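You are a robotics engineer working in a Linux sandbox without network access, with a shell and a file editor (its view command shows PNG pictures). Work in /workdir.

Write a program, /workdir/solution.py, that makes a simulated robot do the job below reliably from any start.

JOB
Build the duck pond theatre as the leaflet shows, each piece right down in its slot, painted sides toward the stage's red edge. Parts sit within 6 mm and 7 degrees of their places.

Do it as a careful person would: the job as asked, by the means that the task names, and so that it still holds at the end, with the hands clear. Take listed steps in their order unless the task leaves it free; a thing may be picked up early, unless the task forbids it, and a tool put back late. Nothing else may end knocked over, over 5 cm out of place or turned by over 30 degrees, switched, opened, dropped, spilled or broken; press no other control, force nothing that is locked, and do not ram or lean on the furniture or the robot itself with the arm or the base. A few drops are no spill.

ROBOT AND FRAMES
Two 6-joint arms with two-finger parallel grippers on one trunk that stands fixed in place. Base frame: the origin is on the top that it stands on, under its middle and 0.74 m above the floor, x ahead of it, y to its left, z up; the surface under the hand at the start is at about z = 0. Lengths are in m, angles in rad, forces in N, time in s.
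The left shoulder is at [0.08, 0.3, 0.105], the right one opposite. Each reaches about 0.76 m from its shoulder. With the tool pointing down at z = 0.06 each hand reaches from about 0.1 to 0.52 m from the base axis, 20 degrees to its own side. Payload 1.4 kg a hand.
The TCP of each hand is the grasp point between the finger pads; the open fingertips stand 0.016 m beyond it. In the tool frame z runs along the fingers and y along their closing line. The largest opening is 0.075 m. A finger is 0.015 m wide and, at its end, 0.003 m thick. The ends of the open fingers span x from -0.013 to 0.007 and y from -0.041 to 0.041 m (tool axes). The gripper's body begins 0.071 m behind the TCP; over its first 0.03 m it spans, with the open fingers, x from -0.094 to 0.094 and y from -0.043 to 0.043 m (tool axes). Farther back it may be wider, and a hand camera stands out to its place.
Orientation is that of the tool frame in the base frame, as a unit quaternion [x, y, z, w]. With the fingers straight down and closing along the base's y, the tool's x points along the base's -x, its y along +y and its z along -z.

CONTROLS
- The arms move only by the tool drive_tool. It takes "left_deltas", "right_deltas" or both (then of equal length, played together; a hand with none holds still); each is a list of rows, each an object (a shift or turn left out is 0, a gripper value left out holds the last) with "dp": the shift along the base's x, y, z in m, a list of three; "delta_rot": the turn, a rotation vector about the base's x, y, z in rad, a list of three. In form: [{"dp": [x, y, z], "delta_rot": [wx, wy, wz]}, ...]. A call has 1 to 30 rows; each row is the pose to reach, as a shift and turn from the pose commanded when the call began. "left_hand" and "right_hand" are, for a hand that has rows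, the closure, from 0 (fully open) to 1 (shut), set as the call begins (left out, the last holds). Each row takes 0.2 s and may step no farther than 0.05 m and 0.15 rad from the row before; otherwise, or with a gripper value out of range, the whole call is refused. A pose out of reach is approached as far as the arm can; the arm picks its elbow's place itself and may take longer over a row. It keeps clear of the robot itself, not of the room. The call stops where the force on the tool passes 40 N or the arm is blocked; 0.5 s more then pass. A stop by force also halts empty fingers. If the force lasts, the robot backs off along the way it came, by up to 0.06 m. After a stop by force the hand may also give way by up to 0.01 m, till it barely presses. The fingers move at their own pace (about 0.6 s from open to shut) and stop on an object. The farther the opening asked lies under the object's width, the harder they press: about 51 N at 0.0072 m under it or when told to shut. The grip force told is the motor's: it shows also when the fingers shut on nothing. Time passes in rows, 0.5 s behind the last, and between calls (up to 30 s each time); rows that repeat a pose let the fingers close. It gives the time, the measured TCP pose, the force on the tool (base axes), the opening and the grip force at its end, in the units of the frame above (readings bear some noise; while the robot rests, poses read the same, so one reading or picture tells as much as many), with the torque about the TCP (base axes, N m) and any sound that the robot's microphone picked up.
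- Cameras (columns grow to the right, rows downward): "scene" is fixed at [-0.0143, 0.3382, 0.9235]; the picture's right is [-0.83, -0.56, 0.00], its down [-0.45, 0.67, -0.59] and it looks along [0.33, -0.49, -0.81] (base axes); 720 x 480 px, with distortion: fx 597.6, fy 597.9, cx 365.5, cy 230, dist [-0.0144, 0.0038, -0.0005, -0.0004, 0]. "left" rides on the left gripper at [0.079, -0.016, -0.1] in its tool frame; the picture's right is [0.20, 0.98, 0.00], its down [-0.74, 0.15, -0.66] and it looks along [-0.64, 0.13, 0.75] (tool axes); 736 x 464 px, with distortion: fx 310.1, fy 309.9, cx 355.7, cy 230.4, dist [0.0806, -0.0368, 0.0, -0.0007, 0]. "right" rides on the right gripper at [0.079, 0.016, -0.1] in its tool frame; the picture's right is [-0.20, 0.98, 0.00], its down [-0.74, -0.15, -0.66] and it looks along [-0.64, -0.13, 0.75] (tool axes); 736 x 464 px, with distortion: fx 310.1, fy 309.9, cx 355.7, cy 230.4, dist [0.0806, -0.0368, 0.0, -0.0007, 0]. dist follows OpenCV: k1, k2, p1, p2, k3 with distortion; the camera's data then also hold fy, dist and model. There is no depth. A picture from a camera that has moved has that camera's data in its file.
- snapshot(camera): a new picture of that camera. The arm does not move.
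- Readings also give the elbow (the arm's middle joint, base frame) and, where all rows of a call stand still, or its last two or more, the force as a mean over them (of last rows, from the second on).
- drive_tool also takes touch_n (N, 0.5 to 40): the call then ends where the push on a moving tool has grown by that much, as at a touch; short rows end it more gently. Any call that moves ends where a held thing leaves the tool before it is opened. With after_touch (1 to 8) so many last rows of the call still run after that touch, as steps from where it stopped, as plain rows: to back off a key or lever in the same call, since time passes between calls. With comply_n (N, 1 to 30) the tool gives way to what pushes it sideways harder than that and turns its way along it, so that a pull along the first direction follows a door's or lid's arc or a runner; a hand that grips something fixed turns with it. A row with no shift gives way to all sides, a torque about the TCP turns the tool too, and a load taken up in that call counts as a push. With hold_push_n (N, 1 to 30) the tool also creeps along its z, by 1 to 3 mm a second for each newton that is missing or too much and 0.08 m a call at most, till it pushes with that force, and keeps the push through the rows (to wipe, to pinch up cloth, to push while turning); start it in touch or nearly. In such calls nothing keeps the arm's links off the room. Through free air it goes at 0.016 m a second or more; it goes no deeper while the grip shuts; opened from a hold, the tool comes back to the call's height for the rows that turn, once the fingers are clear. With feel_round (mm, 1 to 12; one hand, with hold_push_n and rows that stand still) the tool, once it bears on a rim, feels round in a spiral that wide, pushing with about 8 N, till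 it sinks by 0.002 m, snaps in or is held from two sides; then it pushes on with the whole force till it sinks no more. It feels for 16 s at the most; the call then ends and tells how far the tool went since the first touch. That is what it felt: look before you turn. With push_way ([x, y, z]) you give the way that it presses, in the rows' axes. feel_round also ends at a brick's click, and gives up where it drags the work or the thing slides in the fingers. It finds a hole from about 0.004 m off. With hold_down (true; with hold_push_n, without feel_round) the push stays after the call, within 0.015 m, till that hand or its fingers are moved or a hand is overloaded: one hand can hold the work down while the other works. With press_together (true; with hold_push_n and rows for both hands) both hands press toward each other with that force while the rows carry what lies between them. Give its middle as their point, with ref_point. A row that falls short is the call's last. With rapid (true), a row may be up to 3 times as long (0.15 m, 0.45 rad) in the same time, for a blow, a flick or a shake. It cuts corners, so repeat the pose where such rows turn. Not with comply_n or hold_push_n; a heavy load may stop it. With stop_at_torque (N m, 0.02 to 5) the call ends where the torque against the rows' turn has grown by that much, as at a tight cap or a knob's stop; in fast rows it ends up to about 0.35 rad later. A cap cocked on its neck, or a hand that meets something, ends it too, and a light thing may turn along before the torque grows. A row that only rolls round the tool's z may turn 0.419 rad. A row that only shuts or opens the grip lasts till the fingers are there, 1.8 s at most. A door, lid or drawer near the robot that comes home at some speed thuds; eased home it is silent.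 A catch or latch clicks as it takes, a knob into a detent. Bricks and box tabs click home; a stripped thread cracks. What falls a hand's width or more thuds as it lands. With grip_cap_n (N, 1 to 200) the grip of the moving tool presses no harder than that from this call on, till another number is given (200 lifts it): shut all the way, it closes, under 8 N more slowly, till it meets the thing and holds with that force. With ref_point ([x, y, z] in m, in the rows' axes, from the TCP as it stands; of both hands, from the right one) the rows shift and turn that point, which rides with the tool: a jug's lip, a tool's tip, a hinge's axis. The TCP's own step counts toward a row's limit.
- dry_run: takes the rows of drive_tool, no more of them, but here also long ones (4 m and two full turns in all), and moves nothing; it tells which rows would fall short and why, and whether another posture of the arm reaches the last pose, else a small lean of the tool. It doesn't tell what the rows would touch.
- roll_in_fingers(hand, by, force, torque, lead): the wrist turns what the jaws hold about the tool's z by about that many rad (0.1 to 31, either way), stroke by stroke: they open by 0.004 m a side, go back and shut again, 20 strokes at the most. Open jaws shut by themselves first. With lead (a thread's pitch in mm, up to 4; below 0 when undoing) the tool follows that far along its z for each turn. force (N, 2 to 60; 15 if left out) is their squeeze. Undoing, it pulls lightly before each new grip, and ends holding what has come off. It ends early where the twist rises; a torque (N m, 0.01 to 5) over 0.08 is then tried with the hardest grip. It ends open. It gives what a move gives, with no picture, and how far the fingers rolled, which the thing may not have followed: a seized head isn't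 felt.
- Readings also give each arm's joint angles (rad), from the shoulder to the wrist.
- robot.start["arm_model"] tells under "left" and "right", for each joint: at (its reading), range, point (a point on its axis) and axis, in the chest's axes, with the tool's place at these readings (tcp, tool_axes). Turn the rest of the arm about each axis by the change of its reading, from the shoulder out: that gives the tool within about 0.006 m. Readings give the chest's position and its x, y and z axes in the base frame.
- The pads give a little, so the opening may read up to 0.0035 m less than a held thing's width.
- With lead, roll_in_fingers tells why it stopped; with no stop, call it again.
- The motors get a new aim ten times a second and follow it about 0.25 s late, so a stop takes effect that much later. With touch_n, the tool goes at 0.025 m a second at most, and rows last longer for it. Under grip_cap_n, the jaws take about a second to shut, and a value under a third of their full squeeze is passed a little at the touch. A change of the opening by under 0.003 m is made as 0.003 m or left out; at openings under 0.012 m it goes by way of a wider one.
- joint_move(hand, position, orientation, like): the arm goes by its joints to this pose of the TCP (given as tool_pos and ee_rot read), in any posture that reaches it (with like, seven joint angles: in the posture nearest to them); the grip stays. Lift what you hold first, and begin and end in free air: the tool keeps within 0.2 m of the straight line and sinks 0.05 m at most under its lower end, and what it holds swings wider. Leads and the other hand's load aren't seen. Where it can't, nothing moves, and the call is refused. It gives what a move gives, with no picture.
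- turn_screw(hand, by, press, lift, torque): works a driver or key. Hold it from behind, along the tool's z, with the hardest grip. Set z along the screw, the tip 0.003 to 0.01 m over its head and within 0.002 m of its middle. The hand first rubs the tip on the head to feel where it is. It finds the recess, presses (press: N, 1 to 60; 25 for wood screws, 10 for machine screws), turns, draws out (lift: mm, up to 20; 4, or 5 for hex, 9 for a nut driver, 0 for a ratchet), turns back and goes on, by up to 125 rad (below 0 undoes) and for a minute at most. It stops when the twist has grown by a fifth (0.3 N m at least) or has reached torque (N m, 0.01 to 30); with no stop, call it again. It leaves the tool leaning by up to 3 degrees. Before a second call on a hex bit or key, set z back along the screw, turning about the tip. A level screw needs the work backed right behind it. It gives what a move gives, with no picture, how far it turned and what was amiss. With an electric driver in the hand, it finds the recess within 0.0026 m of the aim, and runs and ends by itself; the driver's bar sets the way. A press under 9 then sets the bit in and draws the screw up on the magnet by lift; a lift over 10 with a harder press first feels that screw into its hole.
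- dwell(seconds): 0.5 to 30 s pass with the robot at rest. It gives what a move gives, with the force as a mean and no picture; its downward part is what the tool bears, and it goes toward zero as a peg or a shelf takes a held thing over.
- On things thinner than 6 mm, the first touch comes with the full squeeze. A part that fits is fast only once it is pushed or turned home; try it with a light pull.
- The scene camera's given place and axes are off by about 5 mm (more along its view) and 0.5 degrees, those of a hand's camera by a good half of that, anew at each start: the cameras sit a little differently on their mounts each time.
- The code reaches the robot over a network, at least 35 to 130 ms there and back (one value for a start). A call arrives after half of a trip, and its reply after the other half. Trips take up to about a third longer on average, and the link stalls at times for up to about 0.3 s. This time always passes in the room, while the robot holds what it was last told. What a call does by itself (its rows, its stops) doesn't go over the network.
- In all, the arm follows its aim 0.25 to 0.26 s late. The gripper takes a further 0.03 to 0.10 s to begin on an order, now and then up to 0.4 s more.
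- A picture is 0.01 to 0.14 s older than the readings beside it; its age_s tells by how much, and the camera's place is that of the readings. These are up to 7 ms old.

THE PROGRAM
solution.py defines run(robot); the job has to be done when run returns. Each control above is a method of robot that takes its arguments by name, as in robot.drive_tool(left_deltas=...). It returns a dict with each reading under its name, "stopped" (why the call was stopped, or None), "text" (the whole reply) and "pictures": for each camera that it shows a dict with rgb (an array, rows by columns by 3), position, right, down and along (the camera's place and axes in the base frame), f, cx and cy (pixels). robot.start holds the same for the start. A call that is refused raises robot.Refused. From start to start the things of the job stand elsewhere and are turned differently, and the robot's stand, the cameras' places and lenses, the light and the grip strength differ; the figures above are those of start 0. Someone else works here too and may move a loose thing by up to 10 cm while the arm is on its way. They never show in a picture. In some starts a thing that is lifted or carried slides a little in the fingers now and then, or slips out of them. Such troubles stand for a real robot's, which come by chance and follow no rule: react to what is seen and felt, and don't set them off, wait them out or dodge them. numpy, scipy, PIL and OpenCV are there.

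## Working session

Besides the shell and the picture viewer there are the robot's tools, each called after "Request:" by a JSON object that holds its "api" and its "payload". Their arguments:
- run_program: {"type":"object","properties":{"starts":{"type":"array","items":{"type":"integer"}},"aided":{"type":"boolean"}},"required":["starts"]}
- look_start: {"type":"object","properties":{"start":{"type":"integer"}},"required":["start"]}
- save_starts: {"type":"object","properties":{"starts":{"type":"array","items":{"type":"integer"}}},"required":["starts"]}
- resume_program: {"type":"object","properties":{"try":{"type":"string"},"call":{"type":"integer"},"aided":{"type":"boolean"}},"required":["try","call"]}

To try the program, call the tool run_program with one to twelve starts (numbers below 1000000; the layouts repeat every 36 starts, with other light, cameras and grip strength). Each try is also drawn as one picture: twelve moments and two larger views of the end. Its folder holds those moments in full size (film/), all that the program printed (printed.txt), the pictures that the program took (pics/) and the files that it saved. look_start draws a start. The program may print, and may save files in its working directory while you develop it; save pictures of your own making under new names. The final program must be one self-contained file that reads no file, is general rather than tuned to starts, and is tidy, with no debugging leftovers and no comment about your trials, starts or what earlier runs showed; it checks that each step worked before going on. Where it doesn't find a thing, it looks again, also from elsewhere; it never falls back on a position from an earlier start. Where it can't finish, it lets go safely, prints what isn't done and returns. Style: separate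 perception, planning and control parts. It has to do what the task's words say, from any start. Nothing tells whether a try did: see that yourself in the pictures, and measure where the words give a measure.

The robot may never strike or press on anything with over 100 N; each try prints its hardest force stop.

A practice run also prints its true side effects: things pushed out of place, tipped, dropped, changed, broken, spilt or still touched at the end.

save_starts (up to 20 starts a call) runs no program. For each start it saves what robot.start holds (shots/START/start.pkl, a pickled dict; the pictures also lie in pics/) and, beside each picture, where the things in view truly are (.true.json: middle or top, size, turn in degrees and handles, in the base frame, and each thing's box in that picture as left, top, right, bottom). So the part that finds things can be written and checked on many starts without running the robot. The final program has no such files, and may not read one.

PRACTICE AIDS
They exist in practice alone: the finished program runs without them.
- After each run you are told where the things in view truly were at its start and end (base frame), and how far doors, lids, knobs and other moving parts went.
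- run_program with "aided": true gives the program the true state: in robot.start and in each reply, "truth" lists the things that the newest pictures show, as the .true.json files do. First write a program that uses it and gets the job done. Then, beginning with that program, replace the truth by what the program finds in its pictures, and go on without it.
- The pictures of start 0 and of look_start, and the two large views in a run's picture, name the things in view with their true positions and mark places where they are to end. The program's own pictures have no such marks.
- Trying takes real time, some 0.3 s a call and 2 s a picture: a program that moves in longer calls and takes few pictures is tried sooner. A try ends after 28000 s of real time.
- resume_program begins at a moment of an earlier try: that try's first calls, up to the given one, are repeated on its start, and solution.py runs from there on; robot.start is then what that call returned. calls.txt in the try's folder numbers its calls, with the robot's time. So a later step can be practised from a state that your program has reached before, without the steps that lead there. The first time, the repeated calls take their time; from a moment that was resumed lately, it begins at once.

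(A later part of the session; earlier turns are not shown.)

```bash
cd /workdir; cat src/p0_head.py src/p1_geometry.py src/p2_kit.py
```

```text
"""Builds the duck pond theatre with two arms, guided by the hand cameras.

Parts: geometry, the kit's model, the robot's model, perception, planning, control, the job.
Lengths are in metres unless a table says millimetres; poses are 4 x 4 matrices.
"""
import itertools

import cv2
import numpy as np
from scipy.linalg import block_diag
from scipy.ndimage import minimum_filter1d
from scipy.spatial.transform import Rotation

MM = 0.001
HANDS = ("left", "right")
# ======================================================================================
# Geometry
# ======================================================================================


def turn(vector):
    return cv2.Rodrigues(np.asarray(vector, float))[0]


def turn_vector(matrix):
    m = matrix
    sines = np.array([m[2, 1] - m[1, 2], m[0, 2] - m[2, 0], m[1, 0] - m[0, 1]]) / 2
    sine, cosine = np.linalg.norm(sines), (m[0, 0] + m[1, 1] + m[2, 2] - 1) / 2
    if cosine < -0.9:
        return Rotation.from_matrix(m[:3, :3]).as_rotvec()
    return sines * (np.arctan2(sine, cosine) / sine if sine > 1e-12 else 1)


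def about(axis, angle):
    """Rotations about one of the three axes, for one angle or an array of them."""
    matrix = np.zeros(np.shape(angle) + (3, 3))
    i, j = (axis + 1) % 3, (axis + 2) % 3
    matrix[..., axis, axis] = 1
    matrix[..., i, i] = matrix[..., j, j] = np.cos(angle)
    matrix[..., j, i] = np.sin(angle)
    matrix[..., i, j] = -matrix[..., j, i]
    return matrix


def pose(position=(0, 0, 0), rotation=np.eye(3)):
    matrix = np.zeros(np.broadcast_shapes(np.shape(position)[:-1], np.shape(rotation)[:-2]) + (4, 4))
    matrix[..., :3, :3], matrix[..., :3, 3], matrix[..., 3, 3] = rotation, position, 1
    return matrix


def inverse(frame):
    back = np.swapaxes(frame[..., :3, :3], -1, -2)
    return pose(-(back @ frame[..., :3, 3:])[..., 0], back)


def carry(frame, points):
    """The points of a frame (or of each of a stack of frames) in outer axes."""
    shift = frame[..., None, :3, 3] if frame.ndim > 2 else frame[:3, 3]
    return np.asarray(points, float) @ np.swapaxes(frame[..., :3, :3], -1, -2) + shift


def nudged(frame, step):
    """The frame shifted by step[:3] and turned about its own origin by step[3:], in outer axes."""
    return pose(frame[:3, 3] + step[:3], turn(step[3:6]) @ frame[:3, :3])


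def shifted(frame, shift):
    return pose(frame[..., :3, 3] + shift, frame[..., :3, :3])


def difference(frame, reference):
    """The step that nudges reference into frame."""
    return np.r_[frame[:3, 3] - reference[:3, 3], turn_vector(frame[:3, :3] @ reference[:3, :3].T)]


def swung(covariance, arm):
    """The covariance of a frame's step, given that of a pivot from which it lies at this offset."""
    lever = np.eye(6)
    lever[:3, 3:] = np.cross(arm, np.eye(3))
    return lever @ covariance @ lever.T


def spread(*deviations):
    return np.diag(np.square(np.hstack(deviations).astype(float)))


def unit(v):
    return v / np.maximum(np.linalg.norm(v, axis=-1, keepdims=True), 1e-12)


def rectangle(u0, u1, v0, v1):
    return [(u0, v0), (u1, v0), (u1, v1), (u0, v1)]


def ellipse(u, v, width, height=None):
    height = height or width
    angles = np.linspace(0, 2 * np.pi, int(10 * np.sqrt(max(width, height))), endpoint=False)
    return np.c_[u + width * np.cos(angles), v + height * np.sin(angles)]


def star(u, v, outer, inner, tips, first):
    angles = np.radians(first) + np.arange(2 * tips) * np.pi / tips
    return np.tile([outer, inner], tips)[:, None] * np.c_[np.cos(angles), np.sin(angles)] + (u, v)


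def merged(outlines, within=rectangle(-150, 150, 0, 150)):
    """The outline of several overlapping ones, cut to a rectangle."""
    fine = 16
    low = np.maximum(np.vstack(outlines).min(0), np.min(within, 0))
    high = np.minimum(np.vstack(outlines).max(0), np.max(within, 0))
    image = np.zeros(np.rint((high - low) * fine).astype(int)[::-1] + 1, np.uint8)
    for outline in outlines:
        cv2.fillPoly(image, [np.rint((np.array(outline) - low) * fine).astype(np.int32)], 1)
    contour = max(cv2.findContours(image, cv2.RETR_EXTERNAL, cv2.CHAIN_APPROX_SIMPLE)[0], key=cv2.contourArea)
    return cv2.approxPolyDP(contour, 0.1 * fine, True)[:, 0] / fine + low


def sampled(lines, spacing):
    """Points along straight lines, the lines' directions, and the normals of the two facets that meet in a line
    which shows only as a silhouette."""
    points, directions, facets = [], [], []
    for a, b, *normals in lines:
        count = max(1, int(np.linalg.norm(b - a) / spacing))
        points.append(a + (b - a) * ((np.arange(count) + 0.5) / count)[:, None])
        directions.append(np.tile(unit(b - a), (count, 1)))
        facets.append(np.tile(normals or np.zeros((2, 3)), (count, 1, 1)))
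    return np.vstack(points), np.vstack(directions), np.vstack(facets)


def lit(normals, up):
    """The share of a colour that faces show, in light from above."""
    return (0.68 + 0.32 * (normals @ up))[:, None]


class Wedge:
    """A solid of one colour between two level rectangles, each given as z, x from and to, y from and to (mm)."""

    def __init__(self, first, second, colour):
        self.corners = np.array([[(x, y, z) for x, y in rectangle(*box)] for z, *box in (first, second)]) * MM
        a, b = self.corners
        normals = unit(np.r_[np.cross(np.roll(a, -1, 0) - a, b - a), [(0, 0, 1), (0, 0, 1)]])
        anchors = np.r_[a, a[:1], b[:1]]
        self.normals = normals * np.sign((normals * (anchors - self.corners.mean((0, 1)))).sum(1))[:, None]
        self.levels = (self.normals * anchors).sum(1)
        self.colour = np.array(colour, float)

    def distance(self, points):
        return (points @ self.normals.T - self.levels).max(-1)

    def cast(self, origin, rays, shrink, up):
        slopes = rays @ self.normals.T
        steps = (self.levels - shrink - self.normals @ origin) / np.where(np.abs(slopes) < 1e-9, 1e-9, slopes)
        entries = np.where(slopes <= -1e-9, steps, 0)
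        hit = np.flatnonzero(entries.max(1) < np.where(slopes > -1e-9, steps, np.inf).min(1))
        return hit, entries[hit].max(1), self.colour * lit(self.normals[entries[hit].argmax(1)], up)

    def edges(self, spacing):
        a, b = self.corners
        return sampled([*zip(a, np.roll(a, 1, 0)), *zip(b, np.roll(b, 1, 0)), *zip(a, b)], spacing)


class Prism:
    """An outline (mm) drawn out along one axis, with paint on one of its two faces.

    Upright prisms have their outline in y and z and their paint toward -x; flat ones have it in x and y
    and their paint on top. A decal is an outline with a colour.
    """
    CELL = 0.25 * MM
    BORDER = 40

    def __init__(self, outline, depth, paint, side, back=None, decals=(), flat=False):
        self.outline = np.array(outline, float) * MM
        if cv2.contourArea(np.float32(outline), True) < 0:
            self.outline = self.outline[::-1]
        ways = unit(np.roll(self.outline, -1, 0) - self.outline)
        self.normals = np.c_[ways[:, 1], -ways[:, 0], np.zeros(len(ways))]
        self.axes = [0, 1, 2] if flat else [1, 2, 0]
        self.low = np.r_[self.outline.min(0), depth[0] * MM]
        self.high = np.r_[self.outline.max(0), depth[1] * MM]
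        self.flat = flat
        self.is_box = len(outline) == 4
        self.decals = [np.array(shape, float) * MM for shape, _ in decals]
        self.colours = np.array([side, side if back is None else back, paint] + [c for _, c in decals], float)
        self.cell = max(self.CELL, (self.high - self.low)[:2].max() / 1100)
        self.corner = self.low[:2] - self.BORDER * self.cell
        size = np.ceil((self.high[:2] - self.corner) / self.cell).astype(int) + self.BORDER
        inside = self._filled(np.zeros(size[::-1], np.uint8), self.outline, 1)
        self.field = self.cell * (cv2.distanceTransform(1 - inside, cv2.DIST_L2, 5)
                                  - cv2.distanceTransform(inside, cv2.DIST_L2, 5) + inside)
        self.painting = np.full(size[::-1], 2, np.uint8)
        for index, shape in enumerate(self.decals):
            self._filled(self.painting, shape, 3 + index)

    def _filled(self, image, shape, value):
        return cv2.fillPoly(image, [np.round((shape - self.corner) / self.cell * 16).astype(np.int32)], value, shift=4)

    def _cells(self, points):
        cells = np.rint((points[..., :2] - self.corner) / self.cell).astype(int)
        return np.clip(cells[..., 1], 0, self.field.shape[0] - 1), np.clip(cells[..., 0], 0, self.field.shape[1] - 1)

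    def _outer(self, local):
        points = np.empty_like(local)
        points[..., self.axes] = local
        return points

    def distance(self, points):
        local = points[..., self.axes]
        beyond = np.maximum(self.low - local, local - self.high)
        across = np.hypot(np.maximum(beyond[..., 0], 0), np.maximum(beyond[..., 1], 0))
        across = np.where(across > 0, across, beyond[..., :2].max(-1))
        if not self.is_box:
            across = np.maximum(across, self.field[self._cells(local)])
        along = beyond[..., 2]
        return np.hypot(np.maximum(across, 0), np.maximum(along, 0)) + np.minimum(np.maximum(across, along), 0)

    def cast(self, origin, rays, shrink, up):
        """Which rays hit, how far out, and the colour there."""
        origin, rays = origin[self.axes], rays[:, self.axes]
        rays = np.where(np.abs(rays) < 1e-9, 1e-9, rays)
        first, second = (self.low + shrink - origin) / rays, (self.high - shrink - origin) / rays
        entries = np.minimum(first, second)
        hit = np.flatnonzero(np.maximum(entries.max(1), 0) < np.maximum(first, second).min(1))
        if len(hit) == 0:
            return hit, np.zeros(0), np.zeros((0, 3))
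        rays, enter, leave = rays[hit], entries[hit, 2], np.maximum(first, second)[hit, 2]
        face = (enter > 0) & (self.field[self._cells(origin + enter[:, None] * rays)] <= -shrink)
        face &= entries[hit].argmax(1) == 2
        corners = self.outline - shrink * unit(self.normals + np.roll(self.normals, 1, 0))[:, :2] - origin[:2]
        sides = rays[:, :2] @ (corners[:, ::-1] * (1, -1)).T
        slopes = rays @ self.normals.T
        steps = (corners * self.normals[:, :2]).sum(1) / np.minimum(slopes, -1e-9)
        crossing = (sides * np.roll(sides, -1, 1) <= 0) & (slopes < 0) & (steps > 0)
        steps = np.where(crossing & (steps >= enter[:, None] - 1e-4) & (steps <= leave[:, None]), steps, np.inf)
        near = np.where(face, enter, steps.min(1))
        kept = np.isfinite(near)
        face, rays, near, facet = face[kept], rays[kept], near[kept], steps[kept].argmin(1)
        painted = face & ((rays[:, 2] < 0) == self.flat)
        colours = self.colours[np.where(painted, self.painting[self._cells(origin + near[:, None] * rays)], face.astype(int))]
        return hit[kept], near, colours * np.where(face[:, None] | self.flat, 1, lit(self.normals[facet], up[self.axes]))

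    def edges(self, spacing):
        """Points on the edges and the decals' borders."""
        front = self.high[2] if self.flat else self.low[2]
        loops = [(self.outline, self.low[2]), (self.outline, self.high[2])] + [(d, front) for d in self.decals]
        lines = [(np.r_[a, w], np.r_[b, w]) for loop, w in loops for a, b in zip(loop, np.roll(loop, -1, 0))]
        across = [(np.r_[corner, self.low[2]], np.r_[corner, self.high[2]]) + ((a, b) if a @ b > 0.8 else ())
                  for corner, a, b in zip(self.outline, self.normals, np.roll(self.normals, 1, 0))]
        parts = zip(sampled(lines, spacing), sampled(across, spacing if self.flat else spacing / 2))
        return [self._outer(np.vstack(part)) for part in parts]


class Shape:
    """A rigid thing made of prisms and wedges. Its handle is the prism by whose faces it is pinched."""
    SPACING = 1.5 * MM

    def __init__(self, solids, handle=None):
        self.solids, self.handle = solids, handle or solids[0]
        self.points, self.directions, self.facets = map(np.vstack, zip(*(solid.edges(self.SPACING) for solid in solids)))
        self.rank = (np.arange(len(self.points)) * 0.6180339887) % 1
        self.low, self.high = self.points.min(0), self.points.max(0)

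    def distance(self, points):
        return np.min([solid.distance(points) for solid in self.solids], axis=0)


class Body:
    """A shape at a pose in the board's frame."""

    def __init__(self, shape, frame):
        self.shape, self.pose = shape, frame
# ======================================================================================
# The kit. All in mm. The board's frame: origin on the table under the stage's middle, x toward the back.
# A piece's frame: origin where its shoulder meets the middle of its tab, painted face toward -x.
# ======================================================================================

TABLE, WALL, DARK = (225, 195, 135), (225, 215, 195), (70, 70, 66)
MAT, WOOD, WOOD_SIDE = (85, 128, 115), (232, 208, 150), (135, 118, 80)
WHITE, HOLE, CARD_EDGE, CARD_BACK = (235, 235, 225), (70, 62, 48), (205, 205, 195), (120, 118, 105)
GRASS, POND, BANK, RED, YELLOW = (170, 225, 110), (155, 215, 250), (220, 160, 100), (175, 50, 45), (215, 170, 30)
BROWN, ORANGE = (110, 72, 42), (228, 112, 38)
MAT_TOP, RACK_TOP, STAGE_TOP, TAB_DEPTH = 9, 24, 29, 13
SLOT_WIDTH, SLOT_PLAY, PILLAR_HEIGHT = 4.4, 0.026, 128


def tab(length, root=0, end=-TAB_DEPTH):
    half, knee = length / 2, end + 3 * np.sign(root - end)
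    full, tip = (-2, 2, -half, half), (-0.7, 0.7, 1.3 - half, half - 1.3)
    return [Wedge((root, *full), (knee, *full), CARD_EDGE), Wedge((knee, *full), (end, *tip), CARD_EDGE)]


def card(outline, paint, decals, tab_length):
    return Shape([Prism(outline, (-2, 2), paint, CARD_EDGE, CARD_BACK, decals)] + tab(tab_length))


def sky_shape():
    outline = [(105, 0), (105, 140), (-42, 140), (-42, 132), (-62, 132), (-62, 140), (-105, 140), (-105, 0)]
    cloud = merged([ellipse(0, 20, 22, 7.5), ellipse(6, 26, 10, 8), ellipse(-8, 25, 8.5, 6)]) - (0, 20)
    return card(outline, (150, 205, 235), [(cloud + (57, 112), WHITE), (cloud + (1, 96), WHITE)], 100)


def hill_shape():
    light, dark, frame = ellipse(49.5, 0, 89.5, 76), ellipse(-50, 0, 94, 58), rectangle(-103, 103, 0, 90)
    dots = [(ellipse(y, z, 2), WHITE) for y, z in ((48, 62), (30, 58), (12, 50), (2, 38), (-14, 42), (-32, 47))]
    return card(merged([light, dark], frame), (120, 185, 80), [(merged([dark], frame), (85, 155, 65))] + dots, 76)


def tree_shape(crown_colour, dot_colour):
    trunk = [(17, 0), (7, 12), (6, 62), (-6, 62), (-7, 12), (-17, 0)]
    crown = [ellipse(14.5, 70, 17.2), ellipse(-14.5, 70, 17.2), ellipse(0, 88, 21.8)]
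    dots = [(ellipse(y, z, 2.7), dot_colour) for y, z in ((9, 98), (-8, 96), (6, 84), (18, 70), (-2, 68), (-17, 73))]
    return card(merged([trunk] + crown), BROWN, [(merged(crown), crown_colour)] + dots, 28)


def wave_shape(crests, height, paint, tab_length):
    top = np.c_[11.0 * np.arange(-crests + 1, crests), height - 5 * (np.arange(2 * crests - 1) % 2)]
    foam = np.r_[top - (0, 4.8), top[::-1] - (0, 7.0)]
    return card(np.r_[top, [(top[-1, 0], 0), (top[0, 0], 0)]], paint, [(foam, (190, 210, 215))], tab_length)


def duck_shape(scale, tab_length):
    head, beak = ellipse(14.5, 42, 14.2), ellipse(30, 40.5, 9.3, 4)
    outline = merged([ellipse(0, 15, 27.7, 18), head, beak, [(-18, 27), (-33.5, 37), (-27.5, 13), (-18, 13)]])
    decals = [(merged([beak], rectangle(28.5, 45, 0, 60)), ORANGE), (ellipse(-4.5, 16, 14.7, 8.2), (180, 125, 20)),
              (ellipse(17.5, 45.3, 5), WHITE), (ellipse(18.5, 45, 2.6), DARK)]
    decals = [((shape - (0.7, 0)) * scale, colour) for shape, colour in decals]
    return card((outline - (0.7, 0)) * scale, YELLOW, decals, tab_length)


def reed_shape():
    heads = [ellipse(10, 35, 4.1, 9), ellipse(-10, 35, 4.1, 9), ellipse(0, 49, 4.1, 9)]
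    stalks = [[(13, 0), (15, 26), (-15, 26), (-13, 0)], rectangle(-3.2, 3.2, 20, 44), rectangle(8, 12, 20, 30),
              rectangle(-12, -8, 20, 30)]
    return card(merged(stalks + heads), (62, 130, 58), [(head, BROWN) for head in heads], 13)


def sun_shape():
    """Its origin is where its hook rests on an edge. It is pinched by its face and its hook."""
    disc = Prism(star(0, 0, 21, 17.2, 12, 15), (-5.4, -2.4), ORANGE, CARD_EDGE, CARD_BACK, [(ellipse(0, 0, 14.6), (240, 200, 25))])
    hook = [Wedge((0, -2.4, 5.4, -9, 9), (12, -2.4, 5.4, -9, 9), CARD_EDGE),
            Wedge((0, 2.4, 5.4, -9, 9), (-12.5, 2.4, 5.4, -9, 9), CARD_EDGE),
            Wedge((-12.5, 2.4, 5.4, -9, 9), (-15.5, 3.4, 4.4, -9, 9), CARD_EDGE)]
    return Shape([disc] + hook, Prism(rectangle(-9, 9, -12.5, 12), (-5.4, 5.4), ORANGE, CARD_EDGE))


def pillar_shape():
    bands = [(rectangle(-18, 18, 0, 5), YELLOW), (rectangle(-18, 18, 44, 50), YELLOW)]
    shaft = Prism(rectangle(-18, 18, 0, PILLAR_HEIGHT), (-5, 5), RED, CARD_EDGE, CARD_BACK, bands)
    return Shape([shaft] + tab(22) + tab(22, PILLAR_HEIGHT, PILLAR_HEIGHT + 10))


def arch_shape():
    """Its origin is the middle of its underside."""
    y = np.linspace(-128, 128, 25)
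    outline = np.r_[np.c_[y, 39.3 - 13 * (y / 128) ** 2], [(128, 0), (-128, 0)]]
    stars = [(star(y, 18.7, r, 0.42 * r, 5, 90), YELLOW) for y, r in ((0, 11), (45, 8.7), (-45, 8.7), (90, 6.4), (-90, 6.4))]
    return Shape([Prism(outline, (-6.5, 6.5), RED, CARD_EDGE, CARD_BACK, [(rectangle(-128, 128, 0, 4), YELLOW)] + stars)])


class Part:
    """A part of the kit: its place in the racks, its seat in the theatre, and half the span of its tabs.

    A gate is a height over the seat at which it may catch, with the offset in x at which it passes best.
    It goes in leaning forward by so many rad, and so many more for each mm of height, to spare the wrist or a neighbour.
    """

    def __init__(self, name, shape, rack, seat, span, gates=((TAB_DEPTH, 0),), rests_on=(), lean=(0, 0)):
        self.name, self.shape, self.rests_on, self.lean = name, shape, rests_on, lean
        self.rack, self.seat = pose(np.r_[rack, RACK_TOP][:3] * MM), pose(np.r_[seat, STAGE_TOP][:3] * MM)
        self.span, self.gates = span * MM, np.array(gates) * MM

    def way_in(self, height, offset=0.0):
        """Its pose at this height on the way in, in the frame of its seat."""
        lean = self.lean[0] + self.lean[1] * np.clip(height / MM, 0, 30)
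        return pose(rotation=about(1, -lean)) @ pose((offset, 0, height))


def kit_list():
    """In the leaflet's order."""
    duckling, reed, pillar = duck_shape(0.583, 18), reed_shape(), pillar_shape()
    return [
        Part("sky", sky_shape(), (182, 267), (82, 0), 50),
        Part("sun", sun_shape(), (-81, 267, 59), (82, -52, STAGE_TOP + 132), 9,
             gates=((23, -1.8), (15.5, 0.3), (8, -0.2)), rests_on=["sky"], lean=(0.04, 0.005)),
        Part("hill", hill_shape(), (182, -267), (54, 0), 38, lean=(0.02, 0)),
        Part("apple tree", tree_shape((50, 125, 58), (190, 55, 45)), (112, 322), (26, 66), 14),
        Part("cherry tree", tree_shape((215, 150, 175), WHITE), (112, 212), (26, -66), 14),
        Part("long wave", wave_shape(9, 30, (45, 88, 145), 58), (112, -267), (-2, 0), 29),
        Part("mother duck", duck_shape(1, 30), (42, 318.7), (-30, 42), 15),
        Part("first duckling", duckling, (42, 204.4), (-30, -16), 9),
        Part("second duckling", duckling, (42, -205.6), (-30, -60), 9),
        Part("left reed", reed, (42, -275), (-58, 76), 6.5),
        Part("right reed", reed, (42, -340), (-58, -76), 6.5),
        Part("short wave", wave_shape(6, 17, (48, 130, 130), 44), (-23, 267), (-58, 0), 22),
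        Part("left pillar", pillar, (-23, -222), (-84, 108), 11),
        Part("right pillar", pillar, (-23, -312), (-84, -108), 11),
        Part("arch", arch_shape(), (162, 0, MAT_TOP), (-84, 0, STAGE_TOP + PILLAR_HEIGHT), 108,
             gates=((10, 0),), rests_on=["left pillar", "right pillar"]),
    ]


def stage_shape(kit):
    slots = [(*part.seat[:2, 3] / MM, 2 * part.span / MM + 1) for part in kit if not part.rests_on]
    decals = [(rectangle(12, 98, -130, 130), GRASS), (rectangle(-98, -70, -130, 130), BANK)]
    for rim, colour in ((1.4, WHITE), (0, HOLE)):
        half = SLOT_WIDTH / 2 + rim
        decals += [(rectangle(x - half, x + half, y - size / 2 - rim, y + size / 2 + rim), colour) for x, y, size in slots]
    return Shape([Prism(rectangle(-98.5, 98, -130, 130), (MAT_TOP, STAGE_TOP), POND, (110, 95, 65), decals=decals, flat=True)])


def board_shape():
    """The mat, the racks and the sun's holder."""
    blocks = [rectangle(x - 11, x + 11, y - 95, y + 95) for x in (182, 112, 42, -23) for y in (267, -267)]
    blocks.append(rectangle(-96, -66, 237, 297))
    holder = Wedge((RACK_TOP, -83, -79, 251, 283), (59, -83, -79, 251, 283), CARD_EDGE)
    return Shape([Prism(rectangle(-113, 207, -380, 380), (0, MAT_TOP), MAT, (170, 145, 100), flat=True), holder]
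                 + [Prism(block, (MAT_TOP, RACK_TOP), WOOD, WOOD_SIDE, flat=True) for block in blocks])


def room_shape():
    """What the arms keep away from besides the kit: the table, the walls, the shelves and the leaflet's reach."""
    blocks = [((-900, 900, -1200, 1200), (-100, 0)), ((440, 700, -1200, 1200), (0, 1000)),
              ((-900, 700, -900, -635), (0, 1000)), ((130, 700, 580, 1500), (0, 1000))]
    leaflet = Wedge((0, 242, 500, -330, 310), (290, 360, 500, -330, 310), WALL)
    return Shape([Wedge((low, *box), (high, *box), WALL) for box, (low, high) in blocks] + [leaflet])


def trunk_shape():
    """The robot's mast, its head and its shoulders, in its base frame."""
    blocks = [((-65, 65, -65, 65), (0, 800)), ((-50, 250, -70, 70), (580, 780))]
    blocks += [((5, 115, y - 55, y + 55), (0, 150)) for y in (300, -300)]
    return Shape([Wedge((low, *box), (high, *box), DARK) for box, (low, high) in blocks])
```

```bash
cd /workdir; cat src/p3_robot.py src/p4_edges.py
```

```text
# ======================================================================================
# The robot: kinematics and shape
# ======================================================================================

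WIDEST_GAP = 0.075
# Sections of a finger in the tool's frame (mm): z, x from and to, inner and outer face beyond half the gap.
FINGER = np.array([(16, -4.4, 6.1, 0, 3), (4, -15.6, 6.1, 0, 5), (-5.7, -23.7, 6.1, 0.3, 6.5),
                   (-49.6, -65.5, 6.6, 3.6, 22.9), (-66, -86, 7, 4, 24)])
FINGER_SHAPES = {side: Shape([Wedge(*np.multiply(pair, (1, 1, 1, side, side)), DARK) for pair in zip(FINGER, FINGER[1:4])])
                 for side in (1, -1)}


def finger_balls():
    """Balls (x, y, z, radius in mm) that fill a finger."""
    balls = []
    for z in (14.5, 10, 4, -3, -11, -21, -33, -46, -58):
        back, front, inner, outer = (np.interp(-z, -FINGER[:, 0], FINGER[:, k]) for k in range(1, 5))
        radius = (outer - inner) / 2
        for x in np.linspace(back + 0.7 * radius, front - 0.7 * radius, int((front - back) / max(1.7 * radius, 5)) + 1):
            balls.append((x, inner + radius, z, radius))
    return np.array(balls)


PAD = np.array([(x, 0, z) for z, back in ((14.5, -5), (10, -9), (5, -14), (0, -17)) for x in np.linspace(back, 5, 4)]) * MM
PINCH = PAD.mean(0)


class Chain:
    """One arm as built. Joint angles come as arrays of six, or stacks of them."""
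    LOW = np.array([-2.583, -1.536, 0.035, -1.536, 0.035, -2.059])
    HIGH = np.array([3.019, 2.059, 3.054, 1.536, 3.107, 2.059])
    SHOULDER, UPPER, FORE, WRIST = 0.02, 0.264, np.array([0.245, 0, 0.06]), 0.074
    TOOL = np.array([0.044, 0, 0.1662])
    FLANGE = about(1, np.pi / 2)
    MASSES = np.array([0.9, 0.9, 0.45, 0.4, 0.7])

    def __init__(self, hand):
        self.side = 1 if hand == "right" else -1
        self.foot = np.array([0.06, -0.3 * self.side, 0.105])
        lens = np.array([79, 16.5 * self.side, -100])
        across, along = unit(np.array([[-0.203 * self.side, 0.979, 0], [-0.643, -0.133 * self.side, 0.754]]))
        self.mount = pose(lens * MM, Rotation.from_matrix(np.c_[across, np.cross(along, across), along]).as_matrix())
        camera = lens + (8, 2 * self.side, -9)
        rigid = [(x, y, -76, 6) for x in np.linspace(-89, 2, 8) for y in (-38, 38)]
        rigid += [(x, y, -76, 6) for x in (-89, 2) for y in (-24, -8, 8, 24)]
        rigid += [(x, y, -85, 14) for x in np.linspace(-80, -7, 4) for y in np.linspace(-29, 29, 4)]
        rigid += [(-44, 0, z, 34) for z in (-115, -140, -165)] + [(-85, 0, -108, 20), (*camera, 20)]
        rigid += [(*spot, 8) for spot in np.linspace(camera, (-20, 0, -135), 8)[1:-1]]
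        finger = finger_balls()
        self.hand = np.vstack([finger, finger * (1, -1, 1, 1), rigid]) * MM
        self.sliding = np.r_[np.ones(len(finger)), -np.ones(len(finger)), np.zeros(len(rigid))]
        self.radii = np.r_[self.hand[:, 3], [0.04] * 2, [0.042] * 7, [0.042] * 6]
        self.berth = self.radii + np.r_[np.where(self.sliding, 0.002, 0.008), [0.015] * 15]

    def frames(self, q):
        """The tool's pose, a point on each joint's axis, and the axes."""
        q = np.moveaxis(np.asarray(q, float), -1, 0)
        turret = about(2, self.side * q[0])
        upper, fore = turret @ about(1, q[1]), turret @ about(1, q[1] + q[2] - np.pi / 2)
        wrist = fore @ about(1, q[3])
        head = wrist @ about(2, self.side * (np.pi / 2 - q[4]))
        tool = head @ about(0, self.side * q[5]) @ self.FLANGE
        links = [0 * turret[..., 0], self.SHOULDER * turret[..., 0], self.UPPER * upper[..., 2], fore @ self.FORE,
                 self.WRIST * wrist[..., 0], 0 * turret[..., 0]]
        points = self.foot + np.cumsum(np.stack(links, -2), -2)
        axes = [self.side * turret[..., 2]] + [turret[..., 1]] * 3 + [-self.side * wrist[..., 2], self.side * head[..., 0]]
        return pose(points[..., 5, :] + tool @ self.TOOL, tool), points, np.stack(axes, -2)

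    def tool(self, q):
        return self.frames(q)[0]

    def rates(self, q):
        """How the tool shifts and turns with each joint."""
        tool, points, axes = self.frames(q)
        return np.r_[np.cross(axes, tool[:3, 3] - points).T, axes.T]

    def solve(self, tool):
        """The joint angles for a pose of the tool; not a number where the arm is too short."""
        wrist = tool[..., :3, 3] - tool[..., :3, :3] @ self.TOOL - self.foot
        yaw = np.arctan2(wrist[..., 1], wrist[..., 0])
        head = about(2, -yaw) @ tool[..., :3, :3] @ self.FLANGE.T
        swing = np.arcsin(np.clip(head[..., 1, 0], -1, 1))
        pitch = np.arctan2(-head[..., 0, 0], -head[..., 2, 0]) + np.pi / 2
        rest = about(2, -swing) @ about(1, -pitch) @ head
        out = np.hypot(wrist[..., 0], wrist[..., 1]) - self.SHOULDER - self.WRIST * np.cos(pitch)
        up = wrist[..., 2] + self.WRIST * np.sin(pitch)
        fore = np.linalg.norm(self.FORE)
        cosine = (out ** 2 + up ** 2 - self.UPPER ** 2 - fore ** 2) / (2 * self.UPPER * fore)
        bend = np.arccos(np.where(np.abs(cosine) < 1, cosine, np.nan))
        shoulder = np.arctan2(out, up) - np.arctan2(fore * np.sin(bend), self.UPPER + fore * np.cos(bend))
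        elbow = bend + np.arctan2(self.FORE[2], self.FORE[0])
        return np.stack([self.side * yaw, shoulder, elbow, pitch - shoulder - elbow + np.pi / 2, np.pi / 2 - self.side * swing,
                         self.side * np.arctan2(rest[..., 2, 1], rest[..., 1, 1])], -1)

    def margin(self, q):
        """How far the joints are from their limits, and the elbow from being straight."""
        least = np.minimum(np.minimum(q - self.LOW, self.HIGH - q).min(-1), 0.35 * (q[..., 2] - 0.3))
        return np.nan_to_num(least, nan=-1)

    def load(self, q):
        """The torques of the arm's weight about its joints."""
        tool, points, axes = self.frames(q)
        centres = np.concatenate([(points[..., 1:5, :] + points[..., 2:, :]) / 2, carry(tool, [(-0.04, 0, -0.11)])], -2)
        carried = np.triu(np.ones((6, 6)))[:, 1:] * self.MASSES * 9.81
        moments = carried @ centres - carried.sum(1)[:, None] * points
        return moments[..., 0] * axes[..., 1] - moments[..., 1] * axes[..., 0]

    def hand_balls(self, gap):
        return self.hand[:, :3] + np.outer(self.sliding, (0, gap / 2, 0))

    def balls(self, q, gap):
        """The centres of balls that fill the hand, the wrist (2), the forearm (7) and the upper arm (6)."""
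        tool, points, axes = self.frames(q)
        shoulder, elbow, wrist, head = (points[..., k:k + 1, :] for k in range(1, 5))
        return np.concatenate([carry(tool, self.hand_balls(gap)), head, head - 0.045 * self.side * axes[..., 4:5, :],
                               wrist + (elbow - wrist) * np.linspace(0, 1, 7)[:, None],
                               elbow + (shoulder - elbow) * np.linspace(0, 1, 7)[1:, None]], -2)


CHAINS = {hand: Chain(hand) for hand in HANDS}


def finger_bodies(tool, gap):
    return [Body(FINGER_SHAPES[side], tool @ pose((0, side * gap / 2, 0))) for side in (1, -1)]
# ======================================================================================
# Perception: fitting the model's edges to pictures
# ======================================================================================


class View:
    """A picture, its lens, the pose of its camera in the board's frame, and how far off the robot covers each pixel."""

    def __init__(self, picture):
        self.image = np.asarray(picture["rgb"], np.float32)
        self.size = np.array(self.image.shape[1::-1])
        self.focal = np.array([picture["f"], picture.get("fy", picture["f"])])
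        self.centre = np.array([picture["cx"], picture["cy"]])
        self.lens = np.array(picture.get("dist", np.zeros(5)), float)
        axes = Rotation.from_matrix(np.c_[picture["right"], picture["down"], picture["along"]]).as_matrix()
        self.told = pose(picture["position"], axes)
        self.pose = self.told.copy()
        self.cover = np.full(self.image.shape[:2], np.inf, np.float32)
        self._slopes = {}

    def pixels(self, local):
        x, y = (local[..., :2] / np.maximum(local[..., 2:], 1e-3)).T
        k1, k2, p1, p2, k3 = self.lens
        r = np.minimum(x * x + y * y, 2.4)
        gain = 1 + r * (k1 + r * (k2 + r * k3))
        bent = np.stack([x * gain + 2 * p1 * x * y + p2 * (r + 2 * x * x),
                         y * gain + 2 * p2 * x * y + p1 * (r + 2 * y * y)]).T
        return bent * self.focal + self.centre

    def project(self, points):
        return self.pixels(carry(inverse(self.pose), points))

    def pixel_rates(self, points):
        """How the points' pixels change as they move, n x 2 x 3."""
        here = self.project(points)
        return np.stack([(self.project(points + step) - here) / 1e-5 for step in np.eye(3) * 1e-5], axis=2)

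    def rays(self, pixels):
        matrix = np.array([[self.focal[0], 0, self.centre[0]], [0, self.focal[1], self.centre[1]], [0, 0, 1]])
        flat = cv2.undistortPoints(np.asarray(pixels, float).reshape(-1, 1, 2), matrix, self.lens)[:, 0]
        return unit(np.c_[flat, np.ones(len(flat))]) @ self.pose[:3, :3].T

    def shows(self, points, border=4):
        local = carry(inverse(self.pose), points)
        pixels = self.pixels(local)
        shown = (local[:, 2] > 0.02) & (pixels > border).all(1) & (pixels < self.size - 1 - border).all(1)
        cells = pixels[shown].astype(int)
        shown[shown] = local[shown, 2] < self.cover[cells[:, 1], cells[:, 0]]
        return shown

    def cover_with(self, centres, radii):
        local = carry(inverse(self.pose), centres)
        for index in np.argsort(-local[:, 2]):
            spot, radius = local[index], radii[index]
            way = unit(spot)
            sideways = unit(np.cross(way, (0.1, 1, 0)))
            rim = spot + 1.1 * radius * ellipse(0, 0, 1) @ np.array([sideways, np.cross(way, sideways)])
            if rim[:, 2].max() > 0.01 and way[2] > 0.15:
                rim[:, 2] = np.maximum(rim[:, 2], 0.01)
                outline = cv2.convexHull(self.pixels(rim).astype(np.int32))
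                cv2.fillConvexPoly(self.cover, outline, float(spot[2] - radius))

    def colours(self, pixels):
        grid = np.asarray(pixels, np.float32).reshape(len(pixels), -1, 2)
        found = cv2.remap(self.image, grid[..., 0], grid[..., 1], cv2.INTER_LINEAR, borderMode=cv2.BORDER_REPLICATE)
        return found.reshape(*np.shape(pixels)[:-1], 3)

    def slopes(self, blur):
        """Colour gradients along columns and rows, scaled so that a step's peak is its height."""
        if blur not in self._slopes:
            soft = cv2.GaussianBlur(self.image, (0, 0), blur)
            self._slopes[blur] = np.concatenate(np.gradient(soft, axis=(1, 0)), axis=2) * 2.5 * blur
        return self._slopes[blur]


def trace(origin, rays, bodies, shrink=0.0):
    """The distance to the first body along each ray, and the colour expected there."""
    reach = np.full(len(rays), np.inf)
    colours = np.where(rays[:, 2:] < -0.3, TABLE, WALL).astype(float)
    for body in bodies:
        start, ways = carry(inverse(body.pose), origin), rays @ body.pose[:3, :3]
        middle, radius = (body.shape.low + body.shape.high) / 2, np.linalg.norm(body.shape.high - body.shape.low) / 2
        offset = middle - start
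        near = np.flatnonzero(offset @ offset - np.maximum(ways @ offset, 0) ** 2 < (radius + MM) ** 2)
        for solid in body.shape.solids if len(near) else ():
            hit, distance, colour = solid.cast(start, ways[near], shrink, body.pose[2, :3])
            nearer = distance < reach[near[hit]]
            hit = near[hit[nearer]]
            reach[hit], colours[hit] = distance[nearer], colour[nearer]
    return reach, colours


class Edges:
    """The edge points of a body that a view should show, with the colour step expected across each."""
    LEAST_STEP = 22

    def __init__(self, view, body, scene, pitch=4.0):
        self.view, self.body = view, body
        shape, eye = body.shape, view.pose[:3, 3]
        points = carry(body.pose, shape.points)
        facing = np.einsum("nfc,nc->nf", shape.facets, shape.points - carry(inverse(body.pose), eye))
        chosen = np.flatnonzero(view.shows(points) & (facing[:, 0] * facing[:, 1] <= 0))
        along = view.project(points[chosen] + shape.directions[chosen] @ body.pose[:3, :3].T * shape.SPACING)
        along -= view.project(points[chosen])
        dense = shape.rank[chosen] < np.linalg.norm(along, axis=1) / pitch
        chosen, along = chosen[dense], unit(along[dense])
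        lengths = np.linalg.norm(points[chosen] - eye, axis=1)
        clear = trace(eye, unit(points[chosen] - eye), scene, 0.3 * MM)[0] > lengths - 0.5 * MM
        chosen, along = chosen[clear], along[clear]
        normals, steps = np.c_[-along[:, 1], along[:, 0]], np.zeros((len(chosen), 3))
        if len(chosen):
            pixels = view.project(points[chosen])
            sides = trace(eye, view.rays(np.r_[pixels + 1.3 * normals, pixels - 1.3 * normals]), scene)[1]
            steps = sides[:len(chosen)] - sides[len(chosen):]
        strong = np.linalg.norm(steps, axis=1) > self.LEAST_STEP
        self.index, self.normals = chosen[strong], normals[strong]
        self.heights, self.tints = np.linalg.norm(steps[strong], axis=1), unit(steps[strong])
        self.found = self.strengths = self.misses = None

    def __len__(self):
        return len(self.index)

    def points(self):
        return carry(self.body.pose, self.body.shape.points[self.index])

    def search(self, span, most=4):
        """Finds the likeliest real edges along each point's normal, within span pixels."""
        offsets = np.arange(-span - 1, span + 1.01, 0.5)
        pixels = self.view.project(self.points())
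        line = pixels[:, None] + offsets[:, None] * self.normals[:, None]
        along = np.c_[self.normals[:, 1], -self.normals[:, 0]][:, None]
        profile = sum(self.view.colours(line + side * along) for side in (-1, 0, 1)) / 3
        steps = profile[:, 3:] + profile[:, 2:-1] - profile[:, 1:-2] - profile[:, :-3]
        matching = np.einsum("nkc,nc->nk", steps, self.tints)
        sizes = np.linalg.norm(steps, axis=2)
        response = np.where(matching > 0.45 * sizes, np.sqrt(np.abs(matching) * sizes), 0)
        before, here, after = response[:, :-2], response[:, 1:-1], response[:, 2:]
        peak = (here >= before) & (here > after) & (before > 0) & (after > 0)
        strength = np.where(peak, np.clip((here - 8) / (0.35 * self.heights[:, None] + 10), 0, 1), 0)
        places = offsets[2:-3] + 0.25 + 0.25 * (before - after) / np.minimum(before - 2 * here + after, -1e-6)
        best = np.argsort(-strength + 0.01 * np.abs(offsets[2:-3]), axis=1)[:, :most]
        self.strengths = np.take_along_axis(strength, best, 1)
        places = np.where(self.strengths > 0, np.take_along_axis(places, best, 1), 0)
        self.found = places + (pixels * self.normals).sum(1)[:, None]

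    def weigh(self, width):
        """Each point's distance to its best edge at this width of doubt, and its weight."""
        gaps = self.found - (self.view.project(self.points()) * self.normals).sum(1)[:, None]
        weights = self.strengths / (1 + (gaps / width) ** 2) ** 2
        best = weights.argmax(1)[:, None]
        gaps, strengths = np.take_along_axis(gaps, best, 1)[:, 0], np.take_along_axis(self.strengths, best, 1)[:, 0]
        self.misses = np.where(strengths > 0.25, np.abs(gaps), np.inf)
        return gaps, weights.max(1)


class Fit:
    """Moves the loose cameras and bodies, within their joint covariance, till the model's edges meet the pictures'."""
    NOISE = 0.9

    def __init__(self, views, targets, scene, loose, covariance):
        self.views, self.targets, self.scene, self.loose = views, targets, scene, loose
        self.start = [thing.pose.copy() for thing in loose]
        values, vectors = np.linalg.eigh(covariance)
        kept = values > 1e-14
        self.root = vectors[:, kept] * np.sqrt(values[kept])
        self.state = np.zeros(kept.sum())
        self.information = np.eye(kept.sum())
        self.sets = []

    def _place(self, state):
        self.state = state
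        for thing, start, step in zip(self.loose, self.start, (self.root @ state).reshape(-1, 6)):
            thing.pose = nudged(start, step)

    def _sample(self, pitch):
        sets = (Edges(view, body, self.scene, pitch) for view in self.views for body in self.targets)
        self.sets = [edges for edges in sets if len(edges)]

    def _rates(self, edges):
        points = edges.points()
        rates = edges.view.pixel_rates(points)
        full = np.zeros((len(points), 2, len(self.root)))
        for place, thing in enumerate(self.loose):
            sign = 1 if thing is edges.body else -1 if thing is edges.view else 0
            if sign:
                arms = (points - thing.pose[:3, 3])[:, None]
                full[:, :, 6 * place:6 * place + 6] = sign * np.concatenate([rates, np.cross(arms, rates)], axis=2)
        return full @ self.root

    def hunt(self, rng, draws=500):
        """A random search that narrows down on the best overlap of the edges, from blurred to sharp."""
        width = np.eye(len(self.state)) * 1.3
        for _ in range(9):
            self._sample(9.0)
            if not self.sets:
                return
            rates = [self._rates(edges) for edges in self.sets]
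            across = np.vstack([np.einsum("nc,ncp->np", e.normals, r) for e, r in zip(self.sets, rates)])
            doubt = np.percentile(np.linalg.norm(across @ width, axis=1), 75)
            if doubt < 1.6:
                return
            blur = min((1.5, 2.5, 4.0, 7.0), key=lambda b: abs(b - 0.35 * doubt))
            for _ in range(2):
                centre = np.zeros(len(self.state)) if _ == 0 else centre
                steps = centre + rng.standard_normal((draws, len(self.state))) @ width.T
                steps[0] = centre
                scores = self._overlap(rates, steps, blur, rng) - 0.002 * np.square(self.state + steps).sum(1)
                best = steps[np.argsort(-scores)[:draws // 25]]
                weights = np.linspace(1, 0.1, len(best)) ** 3
                centre = weights @ best / weights.sum()
                width = np.linalg.cholesky(0.7 * np.cov(best.T).reshape(width.shape) + 0.3 * width @ width.T * 0.6)
            self._place(self.state + centre)

    def _overlap(self, rates, steps, blur, rng):
        total, count = np.zeros(len(steps)), 0
        share = min(1.0, 350 / sum(len(edges) for edges in self.sets))
        for edges, rate in zip(self.sets, rates):
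            some = rng.random(len(edges)) < share
            view = edges.view
            pixels = view.project(edges.points()[some]) + np.einsum("ncp,sp->snc", rate[some], steps)
            cells = np.clip(np.rint(pixels).astype(int), 0, view.size - 1)
            pattern = (edges.normals[some, :, None] * edges.tints[some, None]).reshape(-1, 6)
            slopes = view.slopes(blur)[cells[..., 1], cells[..., 0]]
            match = np.einsum("snk,nk->sn", slopes, pattern)
            match = np.maximum(match, 0) ** 2 / (np.linalg.norm(slopes, axis=2) + 1e-3)
            total += np.tanh(match / (0.4 * edges.heights[some] + 10)).sum(1)
            count += some.sum()
        return total / max(count, 1)

    def refine(self, stages=((7, (4.0, 2.5, 1.6)), (3, (1.2, 0.8, 0.8)))):
        for span, widths in stages:
            self._sample(4.0)
            for edges in self.sets:
                edges.search(span)
            across = [np.einsum("nc,ncp->np", edges.normals, self._rates(edges)) for edges in self.sets]
            for width in np.repeat(widths, 2):
                self.information, pull = np.eye(len(self.state)), -self.state
                for edges, rates in zip(self.sets, across):
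                    gaps, weights = edges.weigh(width)
                    weighted = rates.T * weights / max(self.NOISE, width) ** 2
                    self.information = self.information + weighted @ rates
                    pull = pull + weighted @ gaps
                self._place(self.state + np.linalg.solve(self.information, pull))
        for edges in self.sets:
            edges.weigh(1.0)
        return self

    def covariance(self):
        return self.root @ np.linalg.solve(self.information, self.root.T)

    def support(self, body=None, view=None):
        """How many edge points were expected, and the share that lie on a real edge."""
        misses = [e.misses for e in self.sets if body in (None, e.body) and view in (None, e.view)]
        misses = np.concatenate(misses) if misses else np.zeros(0)
        return len(misses), float((misses < 1.0).sum() / max(len(misses), 1))
```

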